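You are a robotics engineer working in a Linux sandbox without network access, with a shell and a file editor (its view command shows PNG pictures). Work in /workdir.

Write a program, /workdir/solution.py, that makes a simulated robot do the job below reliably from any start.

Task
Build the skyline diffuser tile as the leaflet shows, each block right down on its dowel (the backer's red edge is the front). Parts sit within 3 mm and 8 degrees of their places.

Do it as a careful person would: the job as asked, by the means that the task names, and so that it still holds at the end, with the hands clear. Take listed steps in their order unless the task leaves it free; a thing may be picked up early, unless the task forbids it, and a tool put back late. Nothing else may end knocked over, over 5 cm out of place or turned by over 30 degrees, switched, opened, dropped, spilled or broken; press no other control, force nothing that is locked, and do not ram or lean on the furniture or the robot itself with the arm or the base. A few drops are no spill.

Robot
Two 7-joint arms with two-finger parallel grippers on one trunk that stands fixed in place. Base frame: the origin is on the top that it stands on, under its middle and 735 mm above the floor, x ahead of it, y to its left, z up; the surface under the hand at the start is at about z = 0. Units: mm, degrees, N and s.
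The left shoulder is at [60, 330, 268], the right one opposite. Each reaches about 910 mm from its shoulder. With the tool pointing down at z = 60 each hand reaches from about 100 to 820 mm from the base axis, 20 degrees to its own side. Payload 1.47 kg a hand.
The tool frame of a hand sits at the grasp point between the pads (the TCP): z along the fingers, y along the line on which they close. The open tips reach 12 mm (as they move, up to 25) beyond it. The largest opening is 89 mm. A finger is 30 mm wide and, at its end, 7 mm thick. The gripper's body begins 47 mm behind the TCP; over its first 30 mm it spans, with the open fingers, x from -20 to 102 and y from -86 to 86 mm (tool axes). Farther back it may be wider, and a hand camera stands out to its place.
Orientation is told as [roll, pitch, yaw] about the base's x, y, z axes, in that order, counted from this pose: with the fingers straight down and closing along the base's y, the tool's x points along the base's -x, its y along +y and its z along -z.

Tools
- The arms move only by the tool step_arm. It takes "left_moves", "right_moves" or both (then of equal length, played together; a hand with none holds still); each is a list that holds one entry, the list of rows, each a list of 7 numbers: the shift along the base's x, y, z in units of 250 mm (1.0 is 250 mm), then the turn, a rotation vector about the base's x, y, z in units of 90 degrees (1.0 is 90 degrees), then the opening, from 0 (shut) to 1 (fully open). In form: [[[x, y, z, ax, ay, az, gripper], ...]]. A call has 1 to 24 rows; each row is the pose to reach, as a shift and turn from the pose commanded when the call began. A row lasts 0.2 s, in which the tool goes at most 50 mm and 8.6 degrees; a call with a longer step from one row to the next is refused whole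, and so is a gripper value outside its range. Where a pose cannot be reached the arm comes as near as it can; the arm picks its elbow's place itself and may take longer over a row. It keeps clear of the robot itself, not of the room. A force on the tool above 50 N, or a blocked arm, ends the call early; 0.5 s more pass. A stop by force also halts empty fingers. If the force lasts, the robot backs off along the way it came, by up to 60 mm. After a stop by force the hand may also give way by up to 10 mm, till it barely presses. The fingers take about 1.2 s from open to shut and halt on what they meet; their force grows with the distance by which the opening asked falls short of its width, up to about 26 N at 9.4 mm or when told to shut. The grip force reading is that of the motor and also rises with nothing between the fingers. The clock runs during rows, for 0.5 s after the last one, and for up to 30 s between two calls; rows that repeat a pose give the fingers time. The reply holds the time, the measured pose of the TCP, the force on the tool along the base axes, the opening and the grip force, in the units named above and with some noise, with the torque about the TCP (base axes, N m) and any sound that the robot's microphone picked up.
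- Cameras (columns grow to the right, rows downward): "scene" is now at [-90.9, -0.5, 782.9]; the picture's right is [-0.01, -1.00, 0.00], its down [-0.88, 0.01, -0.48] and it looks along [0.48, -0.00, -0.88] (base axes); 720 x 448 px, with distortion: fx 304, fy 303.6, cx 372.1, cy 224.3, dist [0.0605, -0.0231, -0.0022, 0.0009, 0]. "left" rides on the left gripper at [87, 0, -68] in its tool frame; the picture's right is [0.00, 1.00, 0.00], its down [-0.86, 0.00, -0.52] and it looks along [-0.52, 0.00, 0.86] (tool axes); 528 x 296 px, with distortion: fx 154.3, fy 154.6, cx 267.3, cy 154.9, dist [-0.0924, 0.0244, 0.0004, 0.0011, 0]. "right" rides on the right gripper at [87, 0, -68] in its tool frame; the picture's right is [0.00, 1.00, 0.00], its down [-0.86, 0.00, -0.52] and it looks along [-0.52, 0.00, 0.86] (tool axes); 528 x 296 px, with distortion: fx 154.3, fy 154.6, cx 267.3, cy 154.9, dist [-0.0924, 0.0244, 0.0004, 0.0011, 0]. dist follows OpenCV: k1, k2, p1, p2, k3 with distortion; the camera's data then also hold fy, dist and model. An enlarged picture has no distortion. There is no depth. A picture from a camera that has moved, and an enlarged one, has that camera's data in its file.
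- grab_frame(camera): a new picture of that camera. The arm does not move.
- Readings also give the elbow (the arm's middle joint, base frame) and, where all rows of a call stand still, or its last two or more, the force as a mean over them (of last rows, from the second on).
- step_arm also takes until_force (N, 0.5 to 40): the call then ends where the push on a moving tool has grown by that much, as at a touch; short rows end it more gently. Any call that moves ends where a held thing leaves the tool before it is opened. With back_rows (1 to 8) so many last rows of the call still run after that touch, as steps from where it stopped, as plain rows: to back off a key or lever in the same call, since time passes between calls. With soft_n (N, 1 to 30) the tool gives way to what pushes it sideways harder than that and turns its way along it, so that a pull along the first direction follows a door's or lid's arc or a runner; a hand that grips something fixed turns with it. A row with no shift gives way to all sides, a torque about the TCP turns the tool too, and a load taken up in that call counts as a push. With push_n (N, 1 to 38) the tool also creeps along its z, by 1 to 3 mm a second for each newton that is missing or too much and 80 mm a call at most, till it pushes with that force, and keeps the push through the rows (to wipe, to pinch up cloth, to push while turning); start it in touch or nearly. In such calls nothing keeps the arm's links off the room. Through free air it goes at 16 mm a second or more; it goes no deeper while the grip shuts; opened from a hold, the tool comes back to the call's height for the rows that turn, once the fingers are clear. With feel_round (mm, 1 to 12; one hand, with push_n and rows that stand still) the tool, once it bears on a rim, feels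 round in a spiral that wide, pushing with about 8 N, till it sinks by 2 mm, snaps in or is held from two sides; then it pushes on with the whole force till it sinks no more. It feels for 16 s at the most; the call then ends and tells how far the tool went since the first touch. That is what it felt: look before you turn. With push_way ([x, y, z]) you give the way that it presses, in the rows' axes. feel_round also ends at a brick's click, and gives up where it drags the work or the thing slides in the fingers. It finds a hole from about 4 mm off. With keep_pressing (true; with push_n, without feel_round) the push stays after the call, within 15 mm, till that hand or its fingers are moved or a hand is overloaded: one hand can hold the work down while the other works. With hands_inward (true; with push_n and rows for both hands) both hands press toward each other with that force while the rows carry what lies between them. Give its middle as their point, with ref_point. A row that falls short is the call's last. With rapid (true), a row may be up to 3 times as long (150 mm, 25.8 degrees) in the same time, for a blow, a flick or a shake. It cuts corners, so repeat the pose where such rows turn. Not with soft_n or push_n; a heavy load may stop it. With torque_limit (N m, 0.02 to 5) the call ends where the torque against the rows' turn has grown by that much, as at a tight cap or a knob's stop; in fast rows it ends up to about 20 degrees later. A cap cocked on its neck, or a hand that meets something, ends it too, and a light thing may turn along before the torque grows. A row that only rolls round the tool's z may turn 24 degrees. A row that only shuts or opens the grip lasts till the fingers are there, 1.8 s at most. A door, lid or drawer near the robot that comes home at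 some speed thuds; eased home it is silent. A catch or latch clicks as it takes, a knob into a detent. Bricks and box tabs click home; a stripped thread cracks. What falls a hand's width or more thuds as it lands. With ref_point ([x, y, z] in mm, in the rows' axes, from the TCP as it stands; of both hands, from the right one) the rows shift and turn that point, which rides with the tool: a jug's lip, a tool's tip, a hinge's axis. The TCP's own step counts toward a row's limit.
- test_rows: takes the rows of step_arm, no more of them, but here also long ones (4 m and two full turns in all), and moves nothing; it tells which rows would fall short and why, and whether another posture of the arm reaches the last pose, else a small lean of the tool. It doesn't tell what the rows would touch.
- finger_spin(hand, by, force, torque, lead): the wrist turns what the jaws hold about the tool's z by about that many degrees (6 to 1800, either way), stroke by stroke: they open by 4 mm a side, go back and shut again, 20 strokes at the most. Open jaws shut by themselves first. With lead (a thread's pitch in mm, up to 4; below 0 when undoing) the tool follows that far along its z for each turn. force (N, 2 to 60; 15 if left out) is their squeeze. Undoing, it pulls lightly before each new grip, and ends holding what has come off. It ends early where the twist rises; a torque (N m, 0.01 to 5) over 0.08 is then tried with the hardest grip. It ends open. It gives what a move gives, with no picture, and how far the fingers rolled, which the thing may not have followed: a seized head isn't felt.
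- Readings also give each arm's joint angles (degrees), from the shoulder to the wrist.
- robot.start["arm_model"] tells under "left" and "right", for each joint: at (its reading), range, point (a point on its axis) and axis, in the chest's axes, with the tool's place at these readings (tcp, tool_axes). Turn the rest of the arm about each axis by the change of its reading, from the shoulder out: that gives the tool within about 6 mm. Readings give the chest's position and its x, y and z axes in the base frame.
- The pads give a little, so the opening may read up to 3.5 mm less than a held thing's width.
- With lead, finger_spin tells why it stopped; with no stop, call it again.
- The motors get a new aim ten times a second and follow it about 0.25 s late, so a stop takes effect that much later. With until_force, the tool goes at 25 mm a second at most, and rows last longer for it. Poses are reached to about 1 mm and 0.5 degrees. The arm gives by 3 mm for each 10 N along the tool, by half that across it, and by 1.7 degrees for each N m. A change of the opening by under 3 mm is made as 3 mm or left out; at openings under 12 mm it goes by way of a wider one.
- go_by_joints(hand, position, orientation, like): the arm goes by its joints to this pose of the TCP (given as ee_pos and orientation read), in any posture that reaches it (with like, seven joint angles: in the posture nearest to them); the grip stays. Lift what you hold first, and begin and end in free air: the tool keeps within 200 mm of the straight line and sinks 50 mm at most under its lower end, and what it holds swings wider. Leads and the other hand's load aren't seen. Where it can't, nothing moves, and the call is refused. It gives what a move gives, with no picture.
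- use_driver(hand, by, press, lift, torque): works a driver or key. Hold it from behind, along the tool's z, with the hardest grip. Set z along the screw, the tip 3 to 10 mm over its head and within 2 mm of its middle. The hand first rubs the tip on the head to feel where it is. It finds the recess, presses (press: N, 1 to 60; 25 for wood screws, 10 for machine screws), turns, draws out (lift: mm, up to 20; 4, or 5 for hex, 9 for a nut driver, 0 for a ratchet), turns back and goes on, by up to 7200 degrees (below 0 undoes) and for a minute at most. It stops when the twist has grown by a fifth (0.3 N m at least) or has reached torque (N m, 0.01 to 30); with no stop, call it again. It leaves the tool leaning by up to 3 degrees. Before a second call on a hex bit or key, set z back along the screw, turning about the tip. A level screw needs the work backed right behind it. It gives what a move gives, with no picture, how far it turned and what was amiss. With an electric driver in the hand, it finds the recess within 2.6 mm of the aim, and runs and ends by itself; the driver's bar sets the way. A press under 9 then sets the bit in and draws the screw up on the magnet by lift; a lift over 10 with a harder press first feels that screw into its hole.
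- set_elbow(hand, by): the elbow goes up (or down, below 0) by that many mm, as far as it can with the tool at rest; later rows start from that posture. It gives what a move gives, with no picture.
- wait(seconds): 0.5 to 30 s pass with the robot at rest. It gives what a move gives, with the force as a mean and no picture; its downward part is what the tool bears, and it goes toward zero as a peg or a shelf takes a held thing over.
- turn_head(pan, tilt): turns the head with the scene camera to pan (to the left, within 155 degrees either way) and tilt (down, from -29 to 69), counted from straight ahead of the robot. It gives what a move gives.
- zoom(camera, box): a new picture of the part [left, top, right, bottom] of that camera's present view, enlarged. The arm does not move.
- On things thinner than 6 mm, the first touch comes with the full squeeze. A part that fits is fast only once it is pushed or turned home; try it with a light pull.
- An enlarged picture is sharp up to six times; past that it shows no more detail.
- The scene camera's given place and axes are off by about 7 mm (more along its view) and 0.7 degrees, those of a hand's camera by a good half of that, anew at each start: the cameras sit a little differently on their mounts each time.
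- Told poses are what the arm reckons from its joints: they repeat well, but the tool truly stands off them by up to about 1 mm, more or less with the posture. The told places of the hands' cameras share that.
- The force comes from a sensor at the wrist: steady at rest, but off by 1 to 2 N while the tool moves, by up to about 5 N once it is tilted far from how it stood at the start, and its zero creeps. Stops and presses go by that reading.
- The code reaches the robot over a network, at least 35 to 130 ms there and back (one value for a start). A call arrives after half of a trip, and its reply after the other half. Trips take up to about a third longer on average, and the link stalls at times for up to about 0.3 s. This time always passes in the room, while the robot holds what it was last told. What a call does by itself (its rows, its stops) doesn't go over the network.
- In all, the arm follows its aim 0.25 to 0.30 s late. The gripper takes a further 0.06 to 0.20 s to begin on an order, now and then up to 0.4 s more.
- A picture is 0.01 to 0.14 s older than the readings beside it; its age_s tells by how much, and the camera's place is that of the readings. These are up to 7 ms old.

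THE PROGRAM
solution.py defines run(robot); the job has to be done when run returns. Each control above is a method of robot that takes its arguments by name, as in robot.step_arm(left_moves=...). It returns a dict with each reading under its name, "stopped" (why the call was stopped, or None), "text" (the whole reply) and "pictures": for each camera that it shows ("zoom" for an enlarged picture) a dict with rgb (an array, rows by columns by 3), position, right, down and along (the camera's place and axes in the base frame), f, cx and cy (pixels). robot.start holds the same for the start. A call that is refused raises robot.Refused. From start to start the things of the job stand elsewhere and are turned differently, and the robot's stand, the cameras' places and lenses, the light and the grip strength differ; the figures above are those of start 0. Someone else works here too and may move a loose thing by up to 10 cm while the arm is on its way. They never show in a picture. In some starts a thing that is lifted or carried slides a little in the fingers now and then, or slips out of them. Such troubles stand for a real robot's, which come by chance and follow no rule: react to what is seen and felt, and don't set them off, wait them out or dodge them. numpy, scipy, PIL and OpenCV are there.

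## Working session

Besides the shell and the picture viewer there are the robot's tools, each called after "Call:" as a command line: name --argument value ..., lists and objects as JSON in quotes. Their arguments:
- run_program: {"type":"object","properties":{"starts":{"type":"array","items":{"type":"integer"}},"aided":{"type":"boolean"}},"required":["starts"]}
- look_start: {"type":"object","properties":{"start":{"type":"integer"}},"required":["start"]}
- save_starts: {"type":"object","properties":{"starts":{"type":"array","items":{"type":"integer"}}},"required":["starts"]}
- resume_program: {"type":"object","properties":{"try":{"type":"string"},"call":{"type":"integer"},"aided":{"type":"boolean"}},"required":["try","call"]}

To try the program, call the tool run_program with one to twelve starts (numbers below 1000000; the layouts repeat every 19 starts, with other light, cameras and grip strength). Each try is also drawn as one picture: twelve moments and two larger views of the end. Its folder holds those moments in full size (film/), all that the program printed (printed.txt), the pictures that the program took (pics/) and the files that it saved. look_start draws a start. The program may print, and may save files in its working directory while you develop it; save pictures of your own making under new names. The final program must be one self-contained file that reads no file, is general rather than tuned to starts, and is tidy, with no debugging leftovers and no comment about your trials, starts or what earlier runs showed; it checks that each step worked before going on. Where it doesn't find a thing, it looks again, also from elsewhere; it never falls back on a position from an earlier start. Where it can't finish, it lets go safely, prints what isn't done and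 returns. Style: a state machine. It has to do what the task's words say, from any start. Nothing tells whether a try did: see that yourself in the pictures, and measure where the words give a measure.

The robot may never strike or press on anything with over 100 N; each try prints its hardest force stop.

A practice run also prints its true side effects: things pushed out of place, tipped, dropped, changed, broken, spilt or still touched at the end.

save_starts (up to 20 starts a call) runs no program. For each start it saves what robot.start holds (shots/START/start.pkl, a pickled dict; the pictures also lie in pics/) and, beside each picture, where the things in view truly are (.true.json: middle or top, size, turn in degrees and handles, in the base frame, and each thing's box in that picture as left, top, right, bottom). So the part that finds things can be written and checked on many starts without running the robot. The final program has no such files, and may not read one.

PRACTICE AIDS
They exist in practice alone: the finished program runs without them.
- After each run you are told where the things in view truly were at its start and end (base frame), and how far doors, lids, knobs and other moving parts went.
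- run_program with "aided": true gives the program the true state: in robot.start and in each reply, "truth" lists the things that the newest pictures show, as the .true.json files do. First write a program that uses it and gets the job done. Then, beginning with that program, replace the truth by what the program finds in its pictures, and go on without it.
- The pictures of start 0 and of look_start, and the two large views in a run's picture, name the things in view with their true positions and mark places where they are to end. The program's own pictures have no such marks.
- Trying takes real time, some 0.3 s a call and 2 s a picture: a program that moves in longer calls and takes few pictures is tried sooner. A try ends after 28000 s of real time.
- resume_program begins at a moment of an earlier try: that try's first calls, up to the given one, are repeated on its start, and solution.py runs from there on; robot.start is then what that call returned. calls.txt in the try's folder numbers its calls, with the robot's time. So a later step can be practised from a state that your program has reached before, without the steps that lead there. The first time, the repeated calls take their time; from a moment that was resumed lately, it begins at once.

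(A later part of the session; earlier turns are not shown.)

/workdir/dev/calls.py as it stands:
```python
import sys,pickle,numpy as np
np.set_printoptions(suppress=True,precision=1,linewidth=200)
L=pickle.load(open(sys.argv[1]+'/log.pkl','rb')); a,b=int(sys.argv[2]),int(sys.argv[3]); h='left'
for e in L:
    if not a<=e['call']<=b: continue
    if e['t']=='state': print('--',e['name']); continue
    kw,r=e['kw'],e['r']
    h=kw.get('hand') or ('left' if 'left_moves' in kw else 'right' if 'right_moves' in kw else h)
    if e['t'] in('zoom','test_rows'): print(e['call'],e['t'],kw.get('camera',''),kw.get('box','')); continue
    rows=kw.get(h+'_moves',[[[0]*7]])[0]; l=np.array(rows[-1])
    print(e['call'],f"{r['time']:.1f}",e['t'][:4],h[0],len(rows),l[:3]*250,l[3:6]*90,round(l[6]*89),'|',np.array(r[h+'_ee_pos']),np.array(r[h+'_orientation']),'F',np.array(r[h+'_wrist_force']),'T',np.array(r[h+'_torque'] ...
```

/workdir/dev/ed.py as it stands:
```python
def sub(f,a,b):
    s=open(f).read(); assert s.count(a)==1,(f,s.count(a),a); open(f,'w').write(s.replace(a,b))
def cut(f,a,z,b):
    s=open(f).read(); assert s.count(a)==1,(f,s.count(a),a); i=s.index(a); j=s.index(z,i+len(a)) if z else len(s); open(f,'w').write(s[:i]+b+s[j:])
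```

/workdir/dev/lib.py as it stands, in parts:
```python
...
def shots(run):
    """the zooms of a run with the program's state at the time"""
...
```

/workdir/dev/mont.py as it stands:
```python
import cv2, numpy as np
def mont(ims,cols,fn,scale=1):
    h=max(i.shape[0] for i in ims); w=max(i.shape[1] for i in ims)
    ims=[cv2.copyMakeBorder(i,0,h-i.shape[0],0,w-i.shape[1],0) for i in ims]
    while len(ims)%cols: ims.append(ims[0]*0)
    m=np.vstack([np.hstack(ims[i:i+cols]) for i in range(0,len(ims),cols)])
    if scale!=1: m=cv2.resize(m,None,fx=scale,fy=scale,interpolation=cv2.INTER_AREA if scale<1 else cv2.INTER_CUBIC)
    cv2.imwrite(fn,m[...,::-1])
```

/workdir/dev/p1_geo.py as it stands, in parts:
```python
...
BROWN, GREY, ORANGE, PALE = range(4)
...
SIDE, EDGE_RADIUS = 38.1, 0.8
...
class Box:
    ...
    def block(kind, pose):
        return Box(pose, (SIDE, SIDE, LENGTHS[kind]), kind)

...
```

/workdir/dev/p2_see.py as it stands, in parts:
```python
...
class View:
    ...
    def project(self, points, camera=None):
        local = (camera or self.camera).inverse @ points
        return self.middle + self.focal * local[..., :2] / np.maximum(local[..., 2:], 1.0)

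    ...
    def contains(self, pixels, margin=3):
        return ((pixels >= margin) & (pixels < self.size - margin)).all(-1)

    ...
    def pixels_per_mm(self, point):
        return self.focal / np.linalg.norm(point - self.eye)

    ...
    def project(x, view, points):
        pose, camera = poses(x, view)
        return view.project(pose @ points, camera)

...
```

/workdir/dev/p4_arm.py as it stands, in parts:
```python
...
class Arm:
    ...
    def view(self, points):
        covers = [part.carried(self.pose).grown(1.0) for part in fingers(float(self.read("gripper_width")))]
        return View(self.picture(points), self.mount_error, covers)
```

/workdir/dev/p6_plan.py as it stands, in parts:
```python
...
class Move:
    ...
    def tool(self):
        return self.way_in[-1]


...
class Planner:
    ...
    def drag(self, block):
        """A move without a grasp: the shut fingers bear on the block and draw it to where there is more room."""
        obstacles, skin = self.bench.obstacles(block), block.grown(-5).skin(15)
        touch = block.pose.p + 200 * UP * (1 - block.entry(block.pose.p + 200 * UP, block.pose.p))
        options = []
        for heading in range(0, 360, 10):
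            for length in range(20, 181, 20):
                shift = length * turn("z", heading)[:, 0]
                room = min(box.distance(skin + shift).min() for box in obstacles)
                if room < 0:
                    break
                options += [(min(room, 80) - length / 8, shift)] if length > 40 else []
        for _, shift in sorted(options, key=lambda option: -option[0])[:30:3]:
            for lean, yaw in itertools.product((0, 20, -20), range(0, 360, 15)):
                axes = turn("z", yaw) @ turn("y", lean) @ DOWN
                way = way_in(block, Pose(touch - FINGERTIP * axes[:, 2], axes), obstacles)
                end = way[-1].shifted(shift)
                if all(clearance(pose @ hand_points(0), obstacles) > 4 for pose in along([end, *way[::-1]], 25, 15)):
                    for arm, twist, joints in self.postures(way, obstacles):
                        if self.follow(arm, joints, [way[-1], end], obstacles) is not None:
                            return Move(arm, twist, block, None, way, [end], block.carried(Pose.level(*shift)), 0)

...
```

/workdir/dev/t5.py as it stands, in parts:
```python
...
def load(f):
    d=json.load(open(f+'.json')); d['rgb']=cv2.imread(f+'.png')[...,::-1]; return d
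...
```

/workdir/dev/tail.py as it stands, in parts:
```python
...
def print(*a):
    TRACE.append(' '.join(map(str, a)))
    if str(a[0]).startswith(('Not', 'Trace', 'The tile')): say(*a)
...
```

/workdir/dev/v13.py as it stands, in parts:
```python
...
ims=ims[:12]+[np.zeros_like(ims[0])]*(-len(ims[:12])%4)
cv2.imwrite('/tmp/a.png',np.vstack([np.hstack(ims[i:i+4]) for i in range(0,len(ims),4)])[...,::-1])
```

Call:
run_program --starts '[126,127,128,129,130,131,132,133]'

```text
start 126: the program ran to its end; ended at 1421 s after 694 calls; force stops 0; side effects: none; picture: runs/019_start126/film.png
truly, at the start (base frame, mm): three-inch tile block middle [386.0, 257.0, 38.0], turned -80.0 degrees; one-inch tile block middle [155.0, 89.0, 13.0], turned -79.0 degrees; four-inch tile block middle [561.0, 177.0, 51.0], turned -102.0 degrees; two-inch tile block middle [219.0, 278.0, 25.0], turned -121.0 degrees; four-inch tile block middle [434.0, -235.0, 51.0], turned -95.0 degrees; two-inch tile block middle [194.0, -266.0, 25.0], turned -99.0 degrees; three-inch tile block middle [377.0, -244.0, 38.0], turned -92.0 degrees; one-inch tile block middle [219.0, -149.0, 13.0], turned -99.0 degrees; one-inch tile block middle [291.0, 155.0, 13.0], turned -100.0 degrees; three-inch tile block middle [399.0, 329.0, 38.0], turned -103.0 degrees; two-inch tile block middle [462.0, 195.0, 25.0], turned -95.0 degrees; four-inch tile block middle [463.0, 267.0, 51.0], turned -97.0 degrees; two-inch tile block middle [398.0, -161.0, 25.0], turned -140.0 degrees; four-inch tile block middle [378.0, -315.0, 51.0], turned 36.0 degrees; one-inch tile block middle [315.0, -200.0, 13.0], turned -73.0 degrees; three-inch tile block middle [219.0, -327.0,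 38.0], turned -108.0 degrees
truly, at the end (base frame, mm): three-inch tile block middle [405.0, 62.0, 50.0], turned -95.0 degrees; one-inch tile block middle [352.0, -50.0, 25.0], turned -97.0 degrees; four-inch tile block middle [284.0, 37.0, 63.0], turned -97.0 degrees; two-inch tile block middle [288.0, 76.0, 37.0], turned -96.0 degrees; four-inch tile block middle [313.0, -45.0, 63.0], turned 173.0 degrees; two-inch tile block middle [318.0, -7.0, 37.0], turned -7.0 degrees; three-inch tile block middle [275.0, -41.0, 50.0], turned -97.0 degrees; one-inch tile block middle [279.0, -2.0, 25.0], turned -96.0 degrees; one-inch tile block middle [327.0, 71.0, 25.0], turned -97.0 degrees; three-inch tile block middle [322.0, 32.0, 50.0], turned -96.0 degrees; two-inch tile block middle [361.0, 28.0, 37.0], turned -97.0 degrees; four-inch tile block middle [366.0, 67.0, 63.0], turned -96.0 degrees; two-inch tile block middle [391.0, -54.0, 37.0], turned -99.0 degrees; four-inch tile block middle [396.0, -15.0, 63.0], turned 83.0 degrees; one-inch tile block middle [400.0, 24.0, 25.0], turned -5.0 degrees; three-inch tile block middle [357.0, -11.0, 50.0], turned -97.0 degrees
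The tile is built: all sixteen blocks are down on their dowels.
placed 16 real 1229 cpu 165 106:car>los 122:cho>dra 130:dra>los 143:cho>dra 151:dra>los 186:gri>app 188:app>cho 229:gri>app 231:app>cho 245:car>los 262:cho>dra 270:dra>los 378:car>los 393:cho>dra 400:dra>los 543:car>los 558:cho>dra 567:dra>los 601:gri>app

start 127: the program ran to its end; ended at 1378 s after 673 calls; force stops 0; side effects: none; picture: runs/019_start127/film.png
truly, at the start (base frame, mm): three-inch tile block middle [376.0, 279.0, 38.0], turned -79.0 degrees; one-inch tile block middle [282.0, 219.0, 13.0], turned -132.0 degrees; four-inch tile block middle [462.0, 237.0, 51.0], turned 16.0 degrees; two-inch tile block middle [217.0, 199.0, 25.0], turned -96.0 degrees; four-inch tile block middle [450.0, -247.0, 51.0], turned -84.0 degrees; two-inch tile block middle [152.0, -245.0, 25.0], turned -100.0 degrees; three-inch tile block middle [381.0, -251.0, 38.0], turned -72.0 degrees; one-inch tile block middle [160.0, -49.0, 13.0], turned -110.0 degrees; one-inch tile block middle [346.0, 181.0, 13.0], turned 84.0 degrees; three-inch tile block middle [477.0, 312.0, 38.0], turned -79.0 degrees; two-inch tile block middle [416.0, 153.0, 25.0], turned -87.0 degrees; four-inch tile block middle [560.0, 194.0, 51.0], turned -131.0 degrees; two-inch tile block middle [382.0, -183.0, 25.0], turned -81.0 degrees; four-inch tile block middle [472.0, -337.0, 51.0], turned -68.0 degrees; one-inch tile block middle [241.0, -182.0, 13.0], turned -100.0 degrees; three-inch tile block middle [298.0, -256.0, 38.0], turned -125.0 degrees
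truly, at the end (base frame, mm): three-inch tile block middle [404.0, 61.0, 50.0], turned -96.0 degrees; one-inch tile block middle [326.0, 70.0, 25.0], turned -97.0 degrees; four-inch tile block middle [365.0, 66.0, 63.0], turned -7.0 degrees; two-inch tile block middle [288.0, 74.0, 37.0], turned -97.0 degrees; four-inch tile block middle [313.0, -46.0, 63.0], turned 173.0 degrees; two-inch tile block middle [318.0, -7.0, 37.0], turned 84.0 degrees; three-inch tile block middle [357.0, -12.0, 50.0], turned 83.0 degrees; one-inch tile block middle [279.0, -3.0, 25.0], turned -96.0 degrees; one-inch tile block middle [399.0, 23.0, 25.0], turned 84.0 degrees; three-inch tile block middle [322.0, 31.0, 50.0], turned -97.0 degrees; two-inch tile block middle [360.0, 27.0, 37.0], turned -7.0 degrees; four-inch tile block middle [283.0, 36.0, 63.0], turned 173.0 degrees; two-inch tile block middle [391.0, -55.0, 37.0], turned -97.0 degrees; four-inch tile block middle [395.0, -16.0, 63.0], turned -7.0 degrees; one-inch tile block middle [352.0, -51.0, 25.0], turned -96.0 degrees; three-inch tile block middle [274.0, -42.0, 50.0], turned -97.0 degrees
The tile is built: all sixteen blocks are down on their dowels.
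placed 16 real 1169 cpu 123 60:car>los 75:cho>dra 83:dra>los 198:car>los 212:cho>dra 221:dra>los 381:car>los 394:cho>dra 403:dra>los 437:gri>cho 500:car>los 515:cho>dra 523:dra>los 536:cho>dra 545:dra>los

start 128: the program ran to its end; ended at 1423 s after 700 calls; force stops 1, the hardest at 50 N; side effects: none; picture: runs/019_start128/film.png
truly, at the start (base frame, mm): three-inch tile block middle [512.0, 150.0, 38.0], turned -98.0 degrees; one-inch tile block middle [268.0, 232.0, 13.0], turned -85.0 degrees; four-inch tile block middle [544.0, 218.0, 51.0], turned -89.0 degrees; two-inch tile block middle [174.0, 239.0, 25.0], turned -111.0 degrees; four-inch tile block middle [411.0, -263.0, 51.0], turned -106.0 degrees; two-inch tile block middle [160.0, -208.0, 25.0], turned -63.0 degrees; three-inch tile block middle [352.0, -265.0, 38.0], turned -89.0 degrees; one-inch tile block middle [262.0, -208.0, 13.0], turned 161.0 degrees; one-inch tile block middle [348.0, 154.0, 13.0], turned -112.0 degrees; three-inch tile block middle [389.0, 265.0, 38.0], turned -104.0 degrees; two-inch tile block middle [424.0, 162.0, 25.0], turned -86.0 degrees; four-inch tile block middle [459.0, 321.0, 51.0], turned -91.0 degrees; two-inch tile block middle [387.0, -159.0, 25.0], turned -93.0 degrees; four-inch tile block middle [387.0, -350.0, 51.0], turned -91.0 degrees; one-inch tile block middle [290.0, -133.0, 13.0], turned -71.0 degrees; three-inch tile block middle [229.0, -315.0, 38.0], turned -66.0 degrees
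truly, at the end (base frame, mm): three-inch tile block middle [405.0, 62.0, 50.0], turned -97.0 degrees; one-inch tile block middle [327.0, 70.0, 25.0], turned -97.0 degrees; four-inch tile block middle [366.0, 66.0, 63.0], turned -96.0 degrees; two-inch tile block middle [288.0, 75.0, 37.0], turned 173.0 degrees; four-inch tile block middle [314.0, -46.0, 63.0], turned -97.0 degrees; two-inch tile block middle [318.0, -7.0, 37.0], turned -97.0 degrees; three-inch tile block middle [357.0, -12.0, 50.0], turned 173.0 degrees; one-inch tile block middle [279.0, -3.0, 25.0], turned 173.0 degrees; one-inch tile block middle [400.0, 23.0, 25.0], turned -6.0 degrees; three-inch tile block middle [323.0, 32.0, 50.0], turned -97.0 degrees; two-inch tile block middle [361.0, 27.0, 37.0], turned -96.0 degrees; four-inch tile block middle [283.0, 36.0, 63.0], turned -97.0 degrees; two-inch tile block middle [391.0, -55.0, 37.0], turned -97.0 degrees; four-inch tile block middle [396.0, -16.0, 63.0], turned -97.0 degrees; one-inch tile block middle [353.0, -50.0, 25.0], turned -97.0 degrees; three-inch tile block middle [275.0, -42.0, 50.0], turned -97.0 degrees
The tile is built: all sixteen blocks are down on their dowels.
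placed 16 real 1242 cpu 167 44:car>los 59:cho>dra 68:dra>los 91:car>los 129:gri>app 131:app>cho 245:car>los 261:cho>dra 270:dra>los 345:car>los 360:cho>dra 368:dra>los 408:car>los 482:car>los 513:cho>dra 522:dra>los

start 129: the program ran to its end; ended at 1176 s after 610 calls; force stops 0; side effects: none; picture: runs/019_start129/film.png
truly, at the start (base frame, mm): three-inch tile block middle [362.0, 275.0, 38.0], turned -111.0 degrees; one-inch tile block middle [170.0, 114.0, 13.0], turned -133.0 degrees; four-inch tile block middle [447.0, 235.0, 51.0], turned -101.0 degrees; two-inch tile block middle [209.0, 187.0, 25.0], turned -99.0 degrees; four-inch tile block middle [430.0, -240.0, 51.0], turned -100.0 degrees; two-inch tile block middle [219.0, -255.0, 25.0], turned -77.0 degrees; three-inch tile block middle [342.0, -238.0, 38.0], turned 69.0 degrees; one-inch tile block middle [191.0, -129.0, 13.0], turned -130.0 degrees; one-inch tile block middle [330.0, 171.0, 13.0], turned -69.0 degrees; three-inch tile block middle [260.0, 362.0, 38.0], turned -71.0 degrees; two-inch tile block middle [510.0, 179.0, 25.0], turned -95.0 degrees; four-inch tile block middle [525.0, 244.0, 51.0], turned -105.0 degrees; two-inch tile block middle [394.0, -164.0, 25.0], turned -108.0 degrees; four-inch tile block middle [411.0, -305.0, 51.0], turned -73.0 degrees; one-inch tile block middle [269.0, -176.0, 13.0], turned -117.0 degrees; three-inch tile block middle [297.0, -361.0, 38.0], turned -82.0 degrees
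truly, at the end (base frame, mm): three-inch tile block middle [405.0, 62.0, 50.0], turned -97.0 degrees; one-inch tile block middle [352.0, -50.0, 25.0], turned -95.0 degrees; four-inch tile block middle [366.0, 66.0, 63.0], turned -97.0 degrees; two-inch tile block middle [288.0, 75.0, 37.0], turned -97.0 degrees; four-inch tile block middle [313.0, -46.0, 63.0], turned -96.0 degrees; two-inch tile block middle [318.0, -6.0, 37.0], turned -96.0 degrees; three-inch tile block middle [274.0, -41.0, 50.0], turned 84.0 degrees; one-inch tile block middle [279.0, -3.0, 25.0], turned 174.0 degrees; one-inch tile block middle [327.0, 70.0, 25.0], turned -97.0 degrees; three-inch tile block middle [323.0, 32.0, 50.0], turned -7.0 degrees; two-inch tile block middle [362.0, 28.0, 37.0], turned -7.0 degrees; four-inch tile block middle [396.0, -16.0, 63.0], turned -97.0 degrees; two-inch tile block middle [391.0, -54.0, 37.0], turned -96.0 degrees; four-inch tile block middle [284.0, 37.0, 63.0], turned -7.0 degrees; one-inch tile block middle [400.0, 23.0, 25.0], turned -97.0 degrees; three-inch tile block middle [356.0, -11.0, 50.0], turned -96.0 degrees
The tile is built: all sixteen blocks are down on their dowels.
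placed 16 real 1051 cpu 120 62:car>los 76:cho>dra 84:dra>los 185:gri>app 187:app>cho 251:car>los 264:cho>dra 272:dra>los 363:car>los 378:cho>dra 384:dra>los 423:car>los 443:car>los 492:set>rer 497:set>rer 502:set>rer

start 130: the program ran to its end; ended at 849 s after 443 calls; force stops 0; side effects: none; picture: runs/019_start130/film.png
truly, at the start (base frame, mm): three-inch tile block middle [377.0, 244.0, 38.0], turned -75.0 degrees; one-inch tile block middle [227.0, 195.0, 13.0], turned -67.0 degrees; four-inch tile block middle [448.0, 247.0, 51.0], turned -175.0 degrees; two-inch tile block middle [248.0, 280.0, 25.0], turned -101.0 degrees; four-inch tile block middle [414.0, -257.0, 51.0], turned -119.0 degrees; two-inch tile block middle [229.0, -265.0, 25.0], turned -88.0 degrees; three-inch tile block middle [185.0, -139.0, 38.0], turned -94.0 degrees; one-inch tile block middle [140.0, -39.0, 13.0], turned -83.0 degrees; one-inch tile block middle [299.0, 215.0, 13.0], turned -67.0 degrees; three-inch tile block middle [319.0, 332.0, 38.0], turned -79.0 degrees; two-inch tile block middle [439.0, 175.0, 25.0], turned -88.0 degrees; four-inch tile block middle [483.0, 363.0, 51.0], turned -85.0 degrees; two-inch tile block middle [396.0, -138.0, 25.0], turned -125.0 degrees; four-inch tile block middle [386.0, -365.0, 51.0], turned -68.0 degrees; one-inch tile block middle [272.0, -131.0, 13.0], turned -63.0 degrees; three-inch tile block middle [316.0, -337.0, 38.0], turned -127.0 degrees
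truly, at the end (base frame, mm): three-inch tile block middle [405.0, 62.0, 50.0], turned -94.0 degrees; one-inch tile block middle [327.0, 70.0, 25.0], turned -97.0 degrees; four-inch tile block middle [284.0, 36.0, 63.0], turned 173.0 degrees; two-inch tile block middle [288.0, 75.0, 37.0], turned -97.0 degrees; four-inch tile block middle [314.0, -46.0, 63.0], turned -97.0 degrees; two-inch tile block middle [318.0, -7.0, 37.0], turned -96.0 degrees; three-inch tile block middle [275.0, -41.0, 50.0], turned -97.0 degrees; one-inch tile block middle [400.0, 23.0, 25.0], turned -94.0 degrees; one-inch tile block middle [279.0, -3.0, 25.0], turned -96.0 degrees; three-inch tile block middle [323.0, 32.0, 50.0], turned -97.0 degrees; two-inch tile block middle [361.0, 28.0, 37.0], turned -98.0 degrees; four-inch tile block middle [396.0, -16.0, 63.0], turned -96.0 degrees; two-inch tile block middle [391.0, -55.0, 37.0], turned -97.0 degrees; four-inch tile block middle [366.0, 66.0, 63.0], turned -96.0 degrees; one-inch tile block middle [352.0, -50.0, 25.0], turned -97.0 degrees; three-inch tile block middle [356.0, -11.0, 50.0], turned -95.0 degrees
The tile is built: all sixteen blocks are down on their dowels.
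placed 16 real 735 cpu 69 44:car>los 220:car>los 332:car>los 347:cho>dra 354:dra>los

start 131: the program ran to its end; ended at 1010 s after 440 calls; force stops 0; side effects: none; picture: runs/019_start131/film.png
truly, at the start (base frame, mm): three-inch tile block middle [431.0, 257.0, 38.0], turned -97.0 degrees; one-inch tile block middle [172.0, 84.0, 13.0], turned -129.0 degrees; four-inch tile block middle [490.0, 263.0, 51.0], turned -78.0 degrees; two-inch tile block middle [339.0, 267.0, 25.0], turned -81.0 degrees; four-inch tile block middle [401.0, -264.0, 51.0], turned -106.0 degrees; two-inch tile block middle [189.0, -225.0, 25.0], turned -75.0 degrees; three-inch tile block middle [311.0, -258.0, 38.0], turned -101.0 degrees; one-inch tile block middle [170.0, -84.0, 13.0], turned -100.0 degrees; one-inch tile block middle [331.0, 155.0, 13.0], turned -96.0 degrees; three-inch tile block middle [398.0, 355.0, 38.0], turned -68.0 degrees; two-inch tile block middle [448.0, 170.0, 25.0], turned -119.0 degrees; four-inch tile block middle [467.0, 354.0, 51.0], turned -101.0 degrees; two-inch tile block middle [424.0, -152.0, 25.0], turned -108.0 degrees; four-inch tile block middle [379.0, -338.0, 51.0], turned -79.0 degrees; one-inch tile block middle [318.0, -178.0, 13.0], turned -99.0 degrees; three-inch tile block middle [242.0, -333.0, 38.0], turned -89.0 degrees
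truly, at the end (base frame, mm): three-inch tile block middle [431.0, 257.0, 38.0], turned -97.0 degrees; one-inch tile block middle [456.0, 114.0, 19.0], turned 40.0 degrees; four-inch tile block middle [490.0, 263.0, 51.0], turned -78.0 degrees; two-inch tile block middle [339.0, 267.0, 25.0], turned -81.0 degrees; four-inch tile block middle [401.0, -264.0, 51.0], turned -106.0 degrees; two-inch tile block middle [189.0, -225.0, 25.0], turned -75.0 degrees; three-inch tile block middle [311.0, -258.0, 38.0], turned -101.0 degrees; one-inch tile block middle [279.0, -3.0, 25.0], turned -97.0 degrees; one-inch tile block middle [326.0, 70.0, 25.0], turned -97.0 degrees; three-inch tile block middle [398.0, 355.0, 38.0], turned -68.0 degrees; two-inch tile block middle [448.0, 170.0, 25.0], turned -119.0 degrees; four-inch tile block middle [467.0, 354.0, 51.0], turned -101.0 degrees; two-inch tile block middle [424.0, -152.0, 25.0], turned -108.0 degrees; four-inch tile block middle [379.0, -338.0, 51.0], turned -79.0 degrees; one-inch tile block middle [351.0, -50.0, 25.0], turned -97.0 degrees; three-inch tile block middle [242.0, -333.0, 38.0], turned -89.0 degrees
Not finished: a brown one-inch block was not found. Blocks still to set: 1 brown one-inch, 4 grey two-inch, 4 orange three-inch, 4 pale four-inch.
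placed 3 real 972 cpu 266 96:car>los 333:cho>dra 340:dra>los

start 132: the program ran to its end; ended at 1519 s after 735 calls; force stops 0; side effects: none; picture: runs/019_start132/film.png
truly, at the start (base frame, mm): three-inch tile block middle [347.0, 214.0, 38.0], turned -106.0 degrees; one-inch tile block middle [136.0, 107.0, 13.0], turned -121.0 degrees; four-inch tile block middle [418.0, 225.0, 51.0], turned -86.0 degrees; two-inch tile block middle [156.0, 218.0, 25.0], turned -126.0 degrees; four-inch tile block middle [435.0, -294.0, 51.0], turned -104.0 degrees; two-inch tile block middle [187.0, -313.0, 25.0], turned -79.0 degrees; three-inch tile block middle [275.0, -288.0, 38.0], turned -80.0 degrees; one-inch tile block middle [134.0, -123.0, 13.0], turned -142.0 degrees; one-inch tile block middle [273.0, 154.0, 13.0], turned -78.0 degrees; three-inch tile block middle [304.0, 291.0, 38.0], turned -97.0 degrees; two-inch tile block middle [391.0, 139.0, 25.0], turned -102.0 degrees; four-inch tile block middle [483.0, 261.0, 51.0], turned -139.0 degrees; two-inch tile block middle [394.0, -218.0, 25.0], turned -131.0 degrees; four-inch tile block middle [332.0, -368.0, 51.0], turned -71.0 degrees; one-inch tile block middle [233.0, -215.0, 13.0], turned -58.0 degrees; three-inch tile block middle [334.0, -309.0, 38.0], turned -88.0 degrees
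truly, at the end (base frame, mm): three-inch tile block middle [353.0, 12.0, 50.0], turned -97.0 degrees; one-inch tile block middle [350.0, -27.0, 25.0], turned -98.0 degrees; four-inch tile block middle [315.0, 17.0, 63.0], turned -96.0 degrees; two-inch tile block middle [310.0, -22.0, 37.0], turned 83.0 degrees; four-inch tile block middle [345.0, -65.0, 63.0], turned -96.0 degrees; two-inch tile block middle [268.0, -57.0, 37.0], turned -96.0 degrees; three-inch tile block middle [306.0, -61.0, 50.0], turned 174.0 degrees; one-inch tile block middle [228.0, -52.0, 25.0], turned 173.0 degrees; one-inch tile block middle [276.0, 21.0, 25.0], turned -99.0 degrees; three-inch tile block middle [272.0, -18.0, 50.0], turned -96.0 degrees; two-inch tile block middle [237.0, 26.0, 37.0], turned -97.0 degrees; four-inch tile block middle [233.0, -13.0, 63.0], turned 173.0 degrees; two-inch tile block middle [340.0, -104.0, 37.0], turned -97.0 degrees; four-inch tile block middle [262.0, -95.0, 63.0], turned -6.0 degrees; one-inch tile block middle [301.0, -100.0, 25.0], turned -96.0 degrees; three-inch tile block middle [224.0, -90.0, 50.0], turned -96.0 degrees
The tile is built: all sixteen blocks are down on their dowels.
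placed 16 real 1389 cpu 199 51:gri>cho 64:car>los 136:car>los 194:car>los 208:cho>dra 216:dra>los 270:gri>cho 279:car>los 295:gri>cho 299:gri>cho 327:gri>cho 330:gri>cho 332:app>cho 361:car>los 394:app>cho 401:gri>app 408:gri>app 415:gri>app 417:app>cho 419:app>cho 527:car>los 543:cho>dra 552:dra>los 591:car>los

start 133: the program ran to its end; ended at 1204 s after 616 calls; force stops 0; side effects: none; picture: runs/019_start133/film.png
truly, at the start (base frame, mm): three-inch tile block middle [357.0, 267.0, 38.0], turned -100.0 degrees; one-inch tile block middle [265.0, 200.0, 13.0], turned -128.0 degrees; four-inch tile block middle [463.0, 235.0, 51.0], turned -110.0 degrees; two-inch tile block middle [245.0, 271.0, 25.0], turned -97.0 degrees; four-inch tile block middle [377.0, -244.0, 51.0], turned -75.0 degrees; two-inch tile block middle [235.0, -245.0, 25.0], turned -67.0 degrees; three-inch tile block middle [305.0, -243.0, 38.0], turned -93.0 degrees; one-inch tile block middle [162.0, -78.0, 13.0], turned -114.0 degrees; one-inch tile block middle [362.0, 203.0, 13.0], turned -86.0 degrees; three-inch tile block middle [289.0, 336.0, 38.0], turned -125.0 degrees; two-inch tile block middle [426.0, 173.0, 25.0], turned -88.0 degrees; four-inch tile block middle [475.0, 319.0, 51.0], turned -76.0 degrees; two-inch tile block middle [427.0, -175.0, 25.0], turned -103.0 degrees; four-inch tile block middle [414.0, -340.0, 51.0], turned 19.0 degrees; one-inch tile block middle [225.0, -135.0, 13.0], turned -75.0 degrees; three-inch tile block middle [301.0, -329.0, 38.0], turned -130.0 degrees
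truly, at the end (base frame, mm): three-inch tile block middle [405.0, 62.0, 50.0], turned -97.0 degrees; one-inch tile block middle [327.0, 71.0, 25.0], turned -97.0 degrees; four-inch tile block middle [284.0, 36.0, 63.0], turned -97.0 degrees; two-inch tile block middle [288.0, 75.0, 37.0], turned -97.0 degrees; four-inch tile block middle [314.0, -46.0, 63.0], turned -97.0 degrees; two-inch tile block middle [318.0, -7.0, 37.0], turned -97.0 degrees; three-inch tile block middle [275.0, -41.0, 50.0], turned -97.0 degrees; one-inch tile block middle [280.0, -3.0, 25.0], turned -96.0 degrees; one-inch tile block middle [400.0, 23.0, 25.0], turned -97.0 degrees; three-inch tile block middle [323.0, 32.0, 50.0], turned -97.0 degrees; two-inch tile block middle [362.0, 28.0, 37.0], turned -97.0 degrees; four-inch tile block middle [366.0, 67.0, 63.0], turned -97.0 degrees; two-inch tile block middle [391.0, -54.0, 37.0], turned -97.0 degrees; four-inch tile block middle [396.0, -16.0, 63.0], turned 83.0 degrees; one-inch tile block middle [352.0, -50.0, 25.0], turned -97.0 degrees; three-inch tile block middle [357.0, -11.0, 50.0], turned -97.0 degrees
The tile is built: all sixteen blocks are down on their dowels.
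placed 16 real 1052 cpu 106 77:car>los 92:cho>dra 101:dra>los 239:car>los 253:cho>dra 261:dra>los 374:car>los 399:cho>dra 407:dra>los 482:car>los 498:cho>dra 506:dra>los
```

```bash
cd /workdir/runs; sed -n '/LOST/,$p' 019_start131/trace.txt | cut -c1-330 | head -30; echo; grep -B8 -A6 STOP 019_start128/trace.txt | cut -c1-260; echo; grep -B6 -A3 'set_down->REROUTE' 019_start129/trace.txt | cut -c1-260
```

```text
96 t156 cpu0.0 carry->LOST  
98 t160 cpu0.0 lost->CHOOSE  
98 t160 cpu0.0 choose->SEARCH right k0 [170.5  83.9  12.7] up1.0 tilt0 g1.2 c4.1 -> (0, 1) 
205 t421 cpu79.2 search->CHOOSE  miss[1, 0, 0, 0] ['fallen k0 n4 none', 'fallen k0 n4 none', 'fallen k0 n4 none', 'fallen k0 n4 none', 'fallen k0 n4 none', 'fallen k0 n3 none', 'fallen k0 n4 none', 'fallen k0 n4 none', 'fallen k0 n4 none', 'fallen k0 n4 none', 'fallen k0 n4 none', 'fallen k0 n2 none', 'fallen k0 n2 none']
205 t421 cpu0.0 choose->SEARCH right k0 [170.5  83.9  12.7] up1.0 tilt0 g1.2 c4.1 -> (0, 1) 
   REFUSED go_by_joints it found no way there; nothing moved
308 t675 cpu80.5 search->CHOOSE  miss[1, 0, 0, 0] ['fallen k0 n4 none', 'fallen k0 n4 none', 'fallen k0 n4 none', 'fallen k0 n4 none', 'fallen k0 n4 none', 'fallen k0 n3 none', 'fallen k0 n3 none', 'fallen k0 n4 none', 'fallen k0 n4 none', 'fallen k0 n4 none', 'fallen k0 n4 none', 'fallen k0 n2 none', 'fallen k0 n3 none']
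308 t675 cpu0.0 choose->SEARCH right k0 [170.5  83.9  12.7] up1.0 tilt0 g1.2 c4.1 -> (0, 1) 
333 t744 cpu18.1 search->CHOOSE  miss[0, 0, 0, 0] ['fallen k0 n4 none', 'fallen k0 n4 none', 'fallen k0 n3 [457.5 110.4  25. ] ax[-0.8 -0.6 -0. ]']
333 t744 cpu0.1 choose->DRAG left k0 [457.5 110.4  25. ] up-0.0 tilt0 g-1.0 c0.0 -> [353.6 170.4  25. ] 
340 t763 cpu0.0 drag->LOST  
342 t767 cpu0.0 lost->CHOOSE  
342 t767 cpu0.0 choose->SEARCH left k0 [457.5 110.4  25. ] up-0.0 tilt0 g-1.0 c0.0 -> [353.6 170.4  25. ] 
   REFUSED go_by_joints it found no way there; nothing moved
439 t1004 cpu74.1 search->CHOOSE  miss[1, 0, 0, 0] ['fallen k0 n4 none', 'fallen k0 n3 none', 'fallen k0 n4 none', 'fallen k0 n3 none', 'fallen k0 n3 none', 'fallen k0 n4 none', 'fallen k0 n4 none', 'fallen k0 n3 none', 'fallen k0 n4 none', 'fallen k0 n2 none', 'fallen k0 n3 none', 'fallen k0 n4 none', 'fallen k0 n3 none']
439 t1004 cpu0.0 choose->GIVE_UP left k0 [457.5 110.4  25. ] up-0.0 tilt0 g-1.0 c0.0 -> [353.6 170.4  25. ] 
Not finished: a brown one-inch block was not found. Blocks still to set: 1 brown one-inch, 4 grey two-inch, 4 orange three-inch, 4 pale four-inch.
440 t1010 cpu0.0 give_up->DONE  

59 t109 cpu6.7 search->CHOOSE  miss[0, 0, 0, 0] ['fallen k0 n4 [365.9 154.2  19.1] ax[0.5 0.9 0. ]']
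59 t109 cpu0.1 choose->DRAG right k0 [365.9 154.2  19.1] up0.0 tilt0 g-1.0 c0.0 -> [304.3 323.3  19.1] 
68 t135 cpu0.0 drag->LOST  
70 t139 cpu0.0 lost->CHOOSE  
70 t139 cpu0.0 choose->SEARCH right k0 [365.9 154.2  19.1] up0.0 tilt0 g-1.0 c0.0 -> [304.3 323.3  19.1] 
82 t168 cpu9.0 search->CHOOSE  miss[0, 0, 0, 0] ['fallen k0 n4 [329.  191.5  19.1] ax[ 0.8  0.6 -0. ]']
82 t168 cpu2.1 choose->APPROACH left k0 [329.  191.5  19.1] up-0.0 tilt0 g1.0 c5.8 -> [320.  385.2  19.1] 
84 t174 cpu0.4 approach->GRIP left k0 [328.7 191.4  19.1] up-0.0 tilt0 g1.0 c5.8 -> [320.  385.2  19.1] miss[0, 0, 0, 0] 
   STOP step_arm stopped in row 9 (left hand): the held thing left the tool; the commanded pose is now the measured one
91 t187 cpu0.0 carry->LOST  
93 t192 cpu0.0 lost->CHOOSE  
93 t192 cpu0.0 choose->SEARCH left k0 [328.7 191.4  19.1] up-0.0 tilt0 g1.0 c5.8 -> [320.  385.2  19.1] 
104 t215 cpu7.5 search->CHOOSE  miss[0, 0, 0, 0] ['fallen k0 n4 [323.  391.4  19.1] ax[0.9 0.3 0. ]']
104 t215 cpu2.8 choose->APPROACH right k0 [ 289.7 -133.5   12.7] up1.0 tilt0 g1.2 c2.0 -> (1, 3) 
107 t225 cpu0.7 approach->GRIP right k0 [ 290.9 -133.2   12.7] up1.0 tilt0 g1.2 c2.0 -> (1, 3) miss[0, 0, 0, 0] 
--
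370 t749 cpu0.0 choose->SEARCH left k2 [429.3 190.2  19.1] up-0.0 tilt0 g-1.0 c0.0 -> [372.9 210.7  19.1] 
381 t773 cpu7.9 search->CHOOSE  miss[0, 0, 0, 0] ['fallen k2 n4 [372.1 211.2  19.1] ax[-0. -1.  0.]', 'FLIPPED']
381 t773 cpu7.5 choose->APPROACH left k2 [512.8 149.4  38.1] up1.0 tilt15 g0.2 c4.7 -> (0, 0) 
383 t783 cpu0.6 approach->GRIP left k2 [512.5 149.9  38.1] up1.0 tilt15 g0.2 c4.7 -> (0, 0) miss[0, 0, 0, 0] 
393 t798 cpu0.2 aim->SEAT held [-0.  -0.2  0.3] [0.  0.3 0. ] ['tile[-0.1  0.1] -0.03 s0.91']
395 t805 cpu0.0 seat->RELEASE off [ 0.1 -0.   0.3] 
397 t808 cpu6.7 choose->APPROACH right k2 [ 352.2 -266.3   38.1] up1.0 tilt0 g0.0 c5.0 -> (3, 3) 
401 t822 cpu0.8 approach->GRIP right k2 [ 352.4 -266.    38.1] up1.0 tilt0 g0.0 c5.5 -> (3, 3) miss[0, 0, 0, 0] 
   STOP step_arm stopped in row 5 (right hand): the held thing left the tool; the commanded pose is now the measured one
408 t834 cpu0.0 carry->LOST  
410 t838 cpu0.0 lost->CHOOSE  
410 t838 cpu0.0 choose->SEARCH right k2 [ 352.4 -266.    38.1] up1.0 tilt0 g0.0 c5.5 -> (3, 3) 
421 t865 cpu10.1 search->CHOOSE  miss[0, 0, 0, 0] ['fallen k2 n4 [ 338.7 -346.5   19.1] ax[-0.  1.  0.]', 'FLIPPED']
421 t865 cpu6.4 choose->APPROACH right k2 [ 229.  -314.6   38.1] up1.0 tilt15 g0.2 c7.8 -> (3, 3) 
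423 t873 cpu0.5 approach->GRIP right k2 [ 229.4 -315.1   38.1] up1.0 tilt15 g0.2 c7.8 -> (3, 3) miss[0, 0, 0, 0] 

470 t918 cpu0.2 aim->SET_DOWN held [ 0.4 -0.1 -0.9] [-0.  -0.3 -0. ] 
471 t921 cpu0.0 set_down->RELEASE off [0.2 0.5 0.6] 
473 t924 cpu0.5 choose->APPROACH right k2 [320.  210.7  19.1] up0.0 tilt30 g0.4 c28.1 -> [320.  210.7  38.1] 
477 t936 cpu0.6 approach->GRIP right k2 [320.1 212.   19.1] up0.0 tilt30 g0.4 c28.2 -> [320.  210.7  38.1] miss[0, 0, 0, 0] 
   INJECTED [333.4 209.3  99.5]
491 t960 cpu0.2 aim->SET_DOWN held [ 2.5 -0.   0.2] [-0.  -0.2  0. ] 
492 t962 cpu0.0 set_down->REROUTE off [-0.5  0.4 27.2] 
492 t962 cpu0.0 reroute->CARRY right k2 [320.1 212.   19.1] up0.0 tilt30 g0.4 c28.2 -> [345.  335.7  38.1] 
496 t967 cpu0.2 aim->SET_DOWN held [ 2.9 -0.   0.2] [-0.  -0.2  0. ] 
497 t968 cpu0.0 set_down->REROUTE off [ 0.3  0.6 26.7] 
497 t968 cpu0.0 reroute->CARRY right k2 [320.1 212.   19.1] up0.0 tilt30 g0.4 c28.2 -> [445.  410.7  38.1] 
501 t973 cpu0.2 aim->SET_DOWN held [ 3.  -0.   0.2] [-0.  -0.2  0. ] 
502 t975 cpu0.0 set_down->REROUTE off [ 0.5  0.7 26.9] 
502 t975 cpu0.0 reroute->CARRY right k2 [320.1 212.   19.1] up0.0 tilt30 g0.4 c28.2 -> [370.  410.7  38.1] 
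506 t979 cpu0.2 aim->SET_DOWN held [ 2.8 -0.   0.2] [-0.  -0.2  0. ] 
507 t981 cpu0.0 set_down->RELEASE off [ 0.4  0.3 26.8] 
```

```bash
cd /workdir/runs; grep -n STOP 019_start128/trace.txt | cut -c1-200; grep -n -i -e 'force' 019_start128/calls.txt | grep -v until | head -5 | cut -c1-300; cd ../dev; python3 - <<'E'
import pickle,numpy as np
L=pickle.load(open('../runs/019_start128/log.pkl','rb'))
for e in L:
    if e['t']!='state' and e['r'].get('stopped') and '50' in e['r']['stopped']: print(e['call'],e['r']['stopped'])
E
python3 calls.py ../runs/019_start129 485 493 | cut -c1-220; python3 calls.py ../runs/019_start129 505 510 | cut -c1-220; sed -n '/^507/,+8p' ../runs/019_start129/trace.txt | cut -c1-200
```

```text
19:   STOP step_arm stopped in row 9 (left hand): the held thing left the tool; the commanded pose is now the measured one
98:   STOP step_arm stopped in row 5 (right hand): the held thing left the tool; the commanded pose is now the measured one
67 stopped in row 8 (right hand): the force on the tool passed its limit at 50 N (the readings are from after the stop); the commanded pose is now the measured one
485 953.4 step r 17 [ 37.3 -27.2   0. ] [ 71.1  54.5 -11.7] 0 | [333.5 209.2  99.4] [  0.4  59.3 -59.5] F [-1.3  2.1 -0.9] T [-120. -100.  -10.] w 38.1  
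486 954.8 step r 2 [0. 0. 0.] [0. 0. 0.] 50 | [333.4 209.3  99.5] [  0.4  59.3 -59.5] F [-1.4  2.2 -0.4] T [-130. -100.  -10.] w 49.9  
487 956.4 step r 2 [0. 0. 0.] [0. 0. 0.] 0 | [333.4 209.3  99.5] [  0.5  59.3 -59.4] F [-1.2  2.1 -0.1] T [-120. -110.  -10.] w 38.1  
488 957.8 step r 4 [ 0.  0. 10.] [0. 0. 0.] 0 | [332.8 208.9 109.7] [  0.4  59.3 -59.5] F [-1.4  1.8 -0.7] T [-130. -110.  -30.] w 38.1  
489 959.0 step r 3 [-6.9 -9.1  5. ] [ 0.6  0.5 -0.1] 0 | [326.  199.6 114.4] [  0.   60.3 -60. ] F [-1.3  2.  -0.6] T [-140. -110.  -20.] w 38.1  
-- aim
490 zoom right [206, 145, 325, 285]
491 960.3 step r 2 [-1.1  1.9 -3. ] [0. 0. 0.] 0 | [324.5 202.  112. ] [  0.1  60.3 -59.9] F [-1.6  2.1 -0.7] T [-140. -130.  -40.] w 38.1  
-- set_down
492 961.9 step r 14 [  0.    0.  -49.5] [0. 0. 0.] 0 | [324.6 202.2  99.4] [  0.2  60.3 -59.8] F [-1.4  2.1  0.4] T [ -80. -140.  -40.] w 38.1 stopped in row 6 (right hand): the force on the tool changed by as muc 
-- reroute
-- carry
493 963.4 step r 4 [ 0.  0. 10.] [0. 0. 0.] 0 | [324.8 202.  109.7] [  0.1  60.3 -59.8] F [-1.3  2.  -0.7] T [-140. -120.  -30.] w 38.1  
505 zoom right [209, 148, 325, 265]
506 979.4 step r 2 [ 0.2 -0.1 -3. ] [0. 0. 0.] 0 | [370.  400.4 111.1] [ -0.4  60.1 -90.3] F [-1.6  2.6 -0.8] T [-160. -140. -200.] w 38.1  
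-- set_down
507 981.1 step r 14 [  0.    0.  -48.9] [0. 0. 0.] 0 | [370.6 401.2  99. ] [ -0.3  60.1 -90.2] F [-1.5  2.4 -0.1] T [-140. -190. -240.] w 38.1 stopped in row 6 (right hand): the force on the tool changed by as muc 
-- release
508 982.3 step r 2 [0. 0. 0.] [0. 0. 0.] 45 | [370.5 401.2  99. ] [ -0.2  60.1 -90.2] F [-1.8  2.4 -0.2] T [-160. -160. -230.] w 45.3  
509 984.3 step r 7 [ 0.  0. 35.] [0. 0. 0.] 45 | [370.1 401.4 134.3] [ -0.2  60.1 -90.1] F [-1.6  2.4 -0.3] T [-140. -140. -210.] w 45.3  
-- choose
-- approach
510 986.7 step r 7 [  0.    0.  165.7] [0. 0. 0.] 45 | [370.3 400.3 299.9] [ -0.2  60.1 -90.2] F [-2.   2.6 -0.2] T [-160. -160. -250.] w 45.3  
507 t981 cpu0.0 set_down->RELEASE off [ 0.4  0.3 26.8] 
509 t984 cpu0.4 choose->APPROACH left k2 [370.  410.7  38.1] up1.0 tilt0 g0.0 c2.8 -> (2, 1) 
513 t992 cpu0.4 approach->GRIP left k2 [366.9 412.3  38.1] up1.0 tilt0 g0.0 c3.1 -> (2, 1) miss[0, 0, 0, 0] 
523 t1007 cpu0.2 aim->SEAT held [-0.5 -0.1 -0.3] [ 0.  -0.1  0. ] ['tile[0.9 0.3] -0.17 s0.89']
525 t1016 cpu0.0 seat->RELEASE off [0.2 0.  0.4] 
527 t1020 cpu0.5 choose->APPROACH left k3 [447.4 235.6  50.8] up1.0 tilt0 g0.0 c1.0 -> (1, 0) 
530 t1023 cpu0.5 approach->GRIP left k3 [447.4 236.5  50.8] up1.0 tilt0 g0.0 c1.0 -> (1, 0) miss[0, 0, 0, 0] 
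540 t1037 cpu0.2 aim->SEAT held [ 0.1 -0.1  0. ] [0.  0.3 0. ] ['tile[ 0.6 -0.3] -0.09 s0.92']
542 t1046 cpu0.0 seat->RELEASE off [0.2 0.  0.1] 
```

```bash
cd /workdir/dev; python3 calls.py ../runs/019_start128 60 69 | cut -c1-260; for r in 126 127 129 130 131 132 133; do grep -h -e 'choose->DRAG' -e 'search->' ../runs/019_start$r/trace.txt | grep -A1 DRAG | grep -v '^--' | sed -e "s/'fallen k. n. none', //g" -e 's/cpu[0-9.]* //' -e 's/miss\[0, 0, 0, 0\]//' -e 's/tilt0 g-1.0 c0.0//' | cut -c1-110 | paste - - ; done
```

```text
60 113.7 go_b l 1 [0 0 0] [0 0 0] 0 | [380.4 329.6 539.3] [-0.1  0.1 44.9] F [ 0.1 -0.1 -0.1] T [ 10.  10. -10.] w 45.0  
61 116.4 go_b r 1 [0 0 0] [0 0 0] 0 | [366.7 153.7 300.5] [0.1 0.  0. ] F [-0.1 -0.1  0. ] T [ 10. -10.   0.] w 88.7  
62 test_rows  
63 119.5 step r 2 [0. 0. 0.] [0. 0. 0.] 0 | [365.6 153.7 300.6] [0.1 0.  0. ] F [ 0.  -0.2 -0.1] T [30.  0. 10.] w 0.0  
64 121.5 step r 7 [   0.     0.  -153.9] [0. 0. 0.] 0 | [365.8 153.8 145.8] [0.  0.1 0. ] F [-0.1 -0.2 -0.2] T [ 30. -30.  10.] w 0.0  
65 126.9 step r 24 [  0.    0.  -56.9] [0. 0. 0.] 0 | [366.  154.2  89.4] [0.  0.1 0. ] F [-0.4  0.  -0.2] T [  0. -50.  10.] w 0.0  
66 130.2 step r 15 [  0.    0.  -34.6] [0. 0. 0.] 0 | [366.2 154.4  62.8] [0. 0. 0.] F [-0.4 -0.4  0.2] T [ 30. -60.   0.] w 0.0 stopped in row 13 (right hand): the force on the tool changed by as mu 
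67 133.6 step r 21 [-61.6 169.1  -2. ] [0. 0. 0.] 0 | [346.4 209.6  62.9] [-0.1  0.1  0.1] F [-0.3 -0.2  0.1] T [  0. -20.   0.] w 0.0 stopped in row 8 (right hand): the force on the tool passed its limit  
68 135.1 step r 4 [ 0.  0. 20.] [0. 0. 0.] 0 | [347.1 209.3  83.3] [0.1 0.  0. ] F [-0.2 -0.2 -0.4] T [ 30. -10.   0.] w 0.0  
-- lost
69 136.9 step r 2 [0. 0. 0.] [0. 0. 0.] 45 | [347.1 209.3  83.1] [0. 0. 0.] F [-0.3 -0.2 -0.2] T [ 40. -20.   0.] w 45.3  
122 t237 choose->DRAG left k0 [482.8  10.5  19.1] up0.0  -> [461.9 128.7  19.1] 	143 t287 search->CHOOSE   ['fallen k0 n4 [478.1  39.7  19.1] ax[-0.2 -1.  -0. ]']
143 t287 choose->DRAG left k0 [478.1  39.7  19.1] up-0.0  -> [443.9 133.6  19.1] 	164 t342 search->CHOOSE   ['fallen k0 n4 [466.8  65.9  19.1] ax[-0.2 -1.   0. ]']
262 t545 choose->DRAG left k0 [413.8 150.1  19.1] up0.0  -> [301.1 191.1  19.1] 	283 t599 search->CHOOSE   ['fallen k0 n4 [334.8 177.9  19.1] ax[ 1.   0.1 -0. ]']
393 t814 choose->DRAG left k1 [379.7  67.7  48.1] up0.9  -> [413.9 161.7  48.1] 	413 t856 search->CHOOSE   ['fallen k1 n4 [388.3  80.2  49.5] ax[-0.   0.2  1. ]']
558 t1145 choose->DRAG right k3 [487.1   4.3  19.1] up0.0  -> [457.1 -47.7  19.1] 	580 t1204 search->CHOOSE   ['fallen k3 n4 [460.7 -43.6  19.1] ax[-0.1 -1.   0. ]', 'FLIPPED']
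75 t131 choose->DRAG left k0 [318.4 196.   19.1] up-0.0 tilt20 g-1.0 c0.0 -> [287.2 373.3  19.1] 	104 t200 search->CHOOSE   ['fallen k0 n4 [316.2 205.   19.1] ax[-1.  -0.3  0. ]', 'FLIPPED']
212 t413 choose->DRAG left k1 [462.9 160.6  19.1] up0.0  -> [364.5 178.   19.1] 	234 t466 search->CHOOSE   ['fallen k1 n4 [363.7 179.5  19.1] ax[ 0.9 -0.4  0. ]', 'FLIPPED']
394 t782 choose->DRAG left k2 [ 264.8 -140.5   19.1] up0.0  -> [ 189.6 -167.9   19.1] 	417 t836 search->CHOOSE   ['fallen k2 n4 [ 190.2 -169.2   19.1] ax[ 1.   0.2 -0. ]', 'FLIPPED']
515 t1036 choose->DRAG left k3 [476.9  48.5  27.3] up0.0  -> [466.5 107.6  27.3] 	536 t1085 search->CHOOSE   ['fallen k3 n4 [475.7  51.6  19.1] ax[-0.2  1.   0. ]']
536 t1085 choose->DRAG right k3 [475.7  51.6  19.1] up0.0  -> [458.3 150.1  19.1] 	559 t1144 search->CHOOSE   ['fallen k3 n4 [458.9 149.5  19.1] ax[ 0.1 -1.   0. ]', 'FLIPPED']
76 t125 choose->DRAG left k0 [219.4 -11.8  27.5] up0.0  -> [127.5 -88.9  27.5] 	95 t164 search->CHOOSE   
264 t496 choose->DRAG left k2 [316.5 -49.6  52.5] up0.4  -> [ 295.7 -167.8   52.5] 	296 t576 search->CHOOSE   ['fallen k2 n4 [308.5 -60.7  50.9] ax[ 1.  -0.1  0.3]']
378 t739 choose->DRAG left k2 [350.6  73.5  78.6] up0.7  -> [302.7 205.1  78.6] 	399 t784 search->CHOOSE   ['fallen k2 n4 [350.6  73.5  78.7] ax[-0.7  0.1 -0.7]', 'FLIPPED']
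347 t658 choose->DRAG left k3 [399.9   8.4  75.9] up0.8  -> [475.1 -19.   75.9] 	369 t709 search->CHOOSE   ['fallen k3 n4 [401.3   8.6  75.4] ax[0.1 0.6 0.8]']
333 t744 choose->DRAG left k0 [457.5 110.4  25. ] up-0.0  -> [353.6 170.4  25. ] 	439 t1004 search->CHOOSE  miss[1, 0, 0, 0] ['fallen k0 n3 none']
208 t371 choose->DRAG left k1 [304.6  -2.3  51.5] up0.6  -> [407.4 120.3  51.5] 	229 t422 search->CHOOSE   ['fallen k1 n4 [305.4   0.2  52.7] ax[-0.6 -0.1  0.8]']
543 t1122 choose->DRAG left k2 [ 280.5 -229.8   19.1] up0.0  -> [ 201.7 -243.7   19.1] 	564 t1173 search->CHOOSE   ['fallen k2 n3 [ 204.2 -244.2   19.1] ax[-0.7  0.7 -0. ]', 'FLIPPED']
92 t167 choose->DRAG right k0 [328.5 132.7  19.5] up1.0  -> [170.9 160.5  19.5] 	113 t221 search->CHOOSE   ['fallen k0 n3 [311.8 135.5  19.3] ax[-0.  -0.3 -1. ]', 'FLIPPED']
253 t474 choose->DRAG left k1 [275.  -50.7  44. ] up0.0  -> [ 185. -158.   44.] 	275 t524 search->CHOOSE   ['fallen k1 n4 [275.4 -51.1  43.8] ax[-1.   0.1 -0. ]']
399 t772 choose->DRAG left k2 [278.8 229.4  19.1] up-0.0  -> [330.8 259.4  19.1] 	420 t822 search->CHOOSE   ['fallen k2 n4 [330.1 258.2  19.1] ax[ 0.3 -0.9 -0. ]', 'FLIPPED']
498 t968 choose->DRAG left k3 [406.8 228.2  19.1] up0.0  -> [347.7 238.6  19.1] 	519 t1019 search->CHOOSE   ['fallen k3 n4 [355.5 235.5  19.1] ax[ 0.6  0.8 -0. ]']
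```

```bash
cd /workdir/dev; python3 - <<'E'
from ed import *
sub('p6_plan.py','''        """A move without a grasp: the shut fingers bear on the block and draw it to where there is more room."""
''','''        """A move without a grasp: the shut fingers bear on a long, lying block and draw it toward more room."""
        if block.kind == BROWN or block.top > SIDE + 12:
            return None
''')
E
cat > v14.py <<'E'
from lib import *
import sys
class R: pass
run,c0,c1=sys.argv[1],int(sys.argv[2]),int(sys.argv[3]); P=np.array(list(map(float,sys.argv[4:7]))); st=int(run.split('start')[1])
ims=[]
for s in shots(run):
    if not c0<=s.call<=c1: continue
    v=s.view(); px=v.project(P)
    if not v.contains(px): continue
    r=int(70*v.pixels_per_mm(P)); im=cv2.getRectSubPix(s.pic['rgb'],(2*r,2*r),tuple(map(float,px))); im=cv2.resize(im,(240,240),interpolation=cv2.INTER_CUBIC)
    cv2.putText(im,f'{s.call} {v.pixels_per_mm(P):.1f}',(2,14),0,.5,(255,0,0)); ims.append(im)
print(len(ims)); ims=ims[:15]; ims+=[np.zeros_like(ims[0])]*(-len(ims)%5)
cv2.imwrite('/tmp/a.png',np.vstack([np.hstack(ims[i:i+5]) for i in range(0,len(ims),5)])[...,::-1])
E
python3 v14.py 019_start131 98 205 456 114 19; python3 - <<'E'
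from lib import *
for s in shots('019_start131'):
    if 96<=s.call<=140: print(s.call,s.tool.p.round(),round(s.tool.yaw),end=' | ')
E
```

```text
24
102 [327. -50. 300.] -135 | 104 [474. -50. 301.] -45 | 106 [473.  96. 300.] 45 | 109 [327.  96. 300.] 135 | 112 [247.  52. 300.] -135 | 114 [394.  52. 300.] -45 | 116 [393. 199. 300.] 45 | 119 [247. 198. 300.] 135 | 122 [426.  52. 300.] -135 | 124 [574.  53. 300.] -45 | 126 [573. 199. 299.] 45 | 128 [426. 199. 300.] 135 | 130 [ 246. -178.  300.] -135 | 133 [ 394. -178.  300.] -45 | 135 [393. -31. 300.] 45 | 137 [247. -31. 300.] 135 | 139 [ 427. -177.  300.] -135 | 
```

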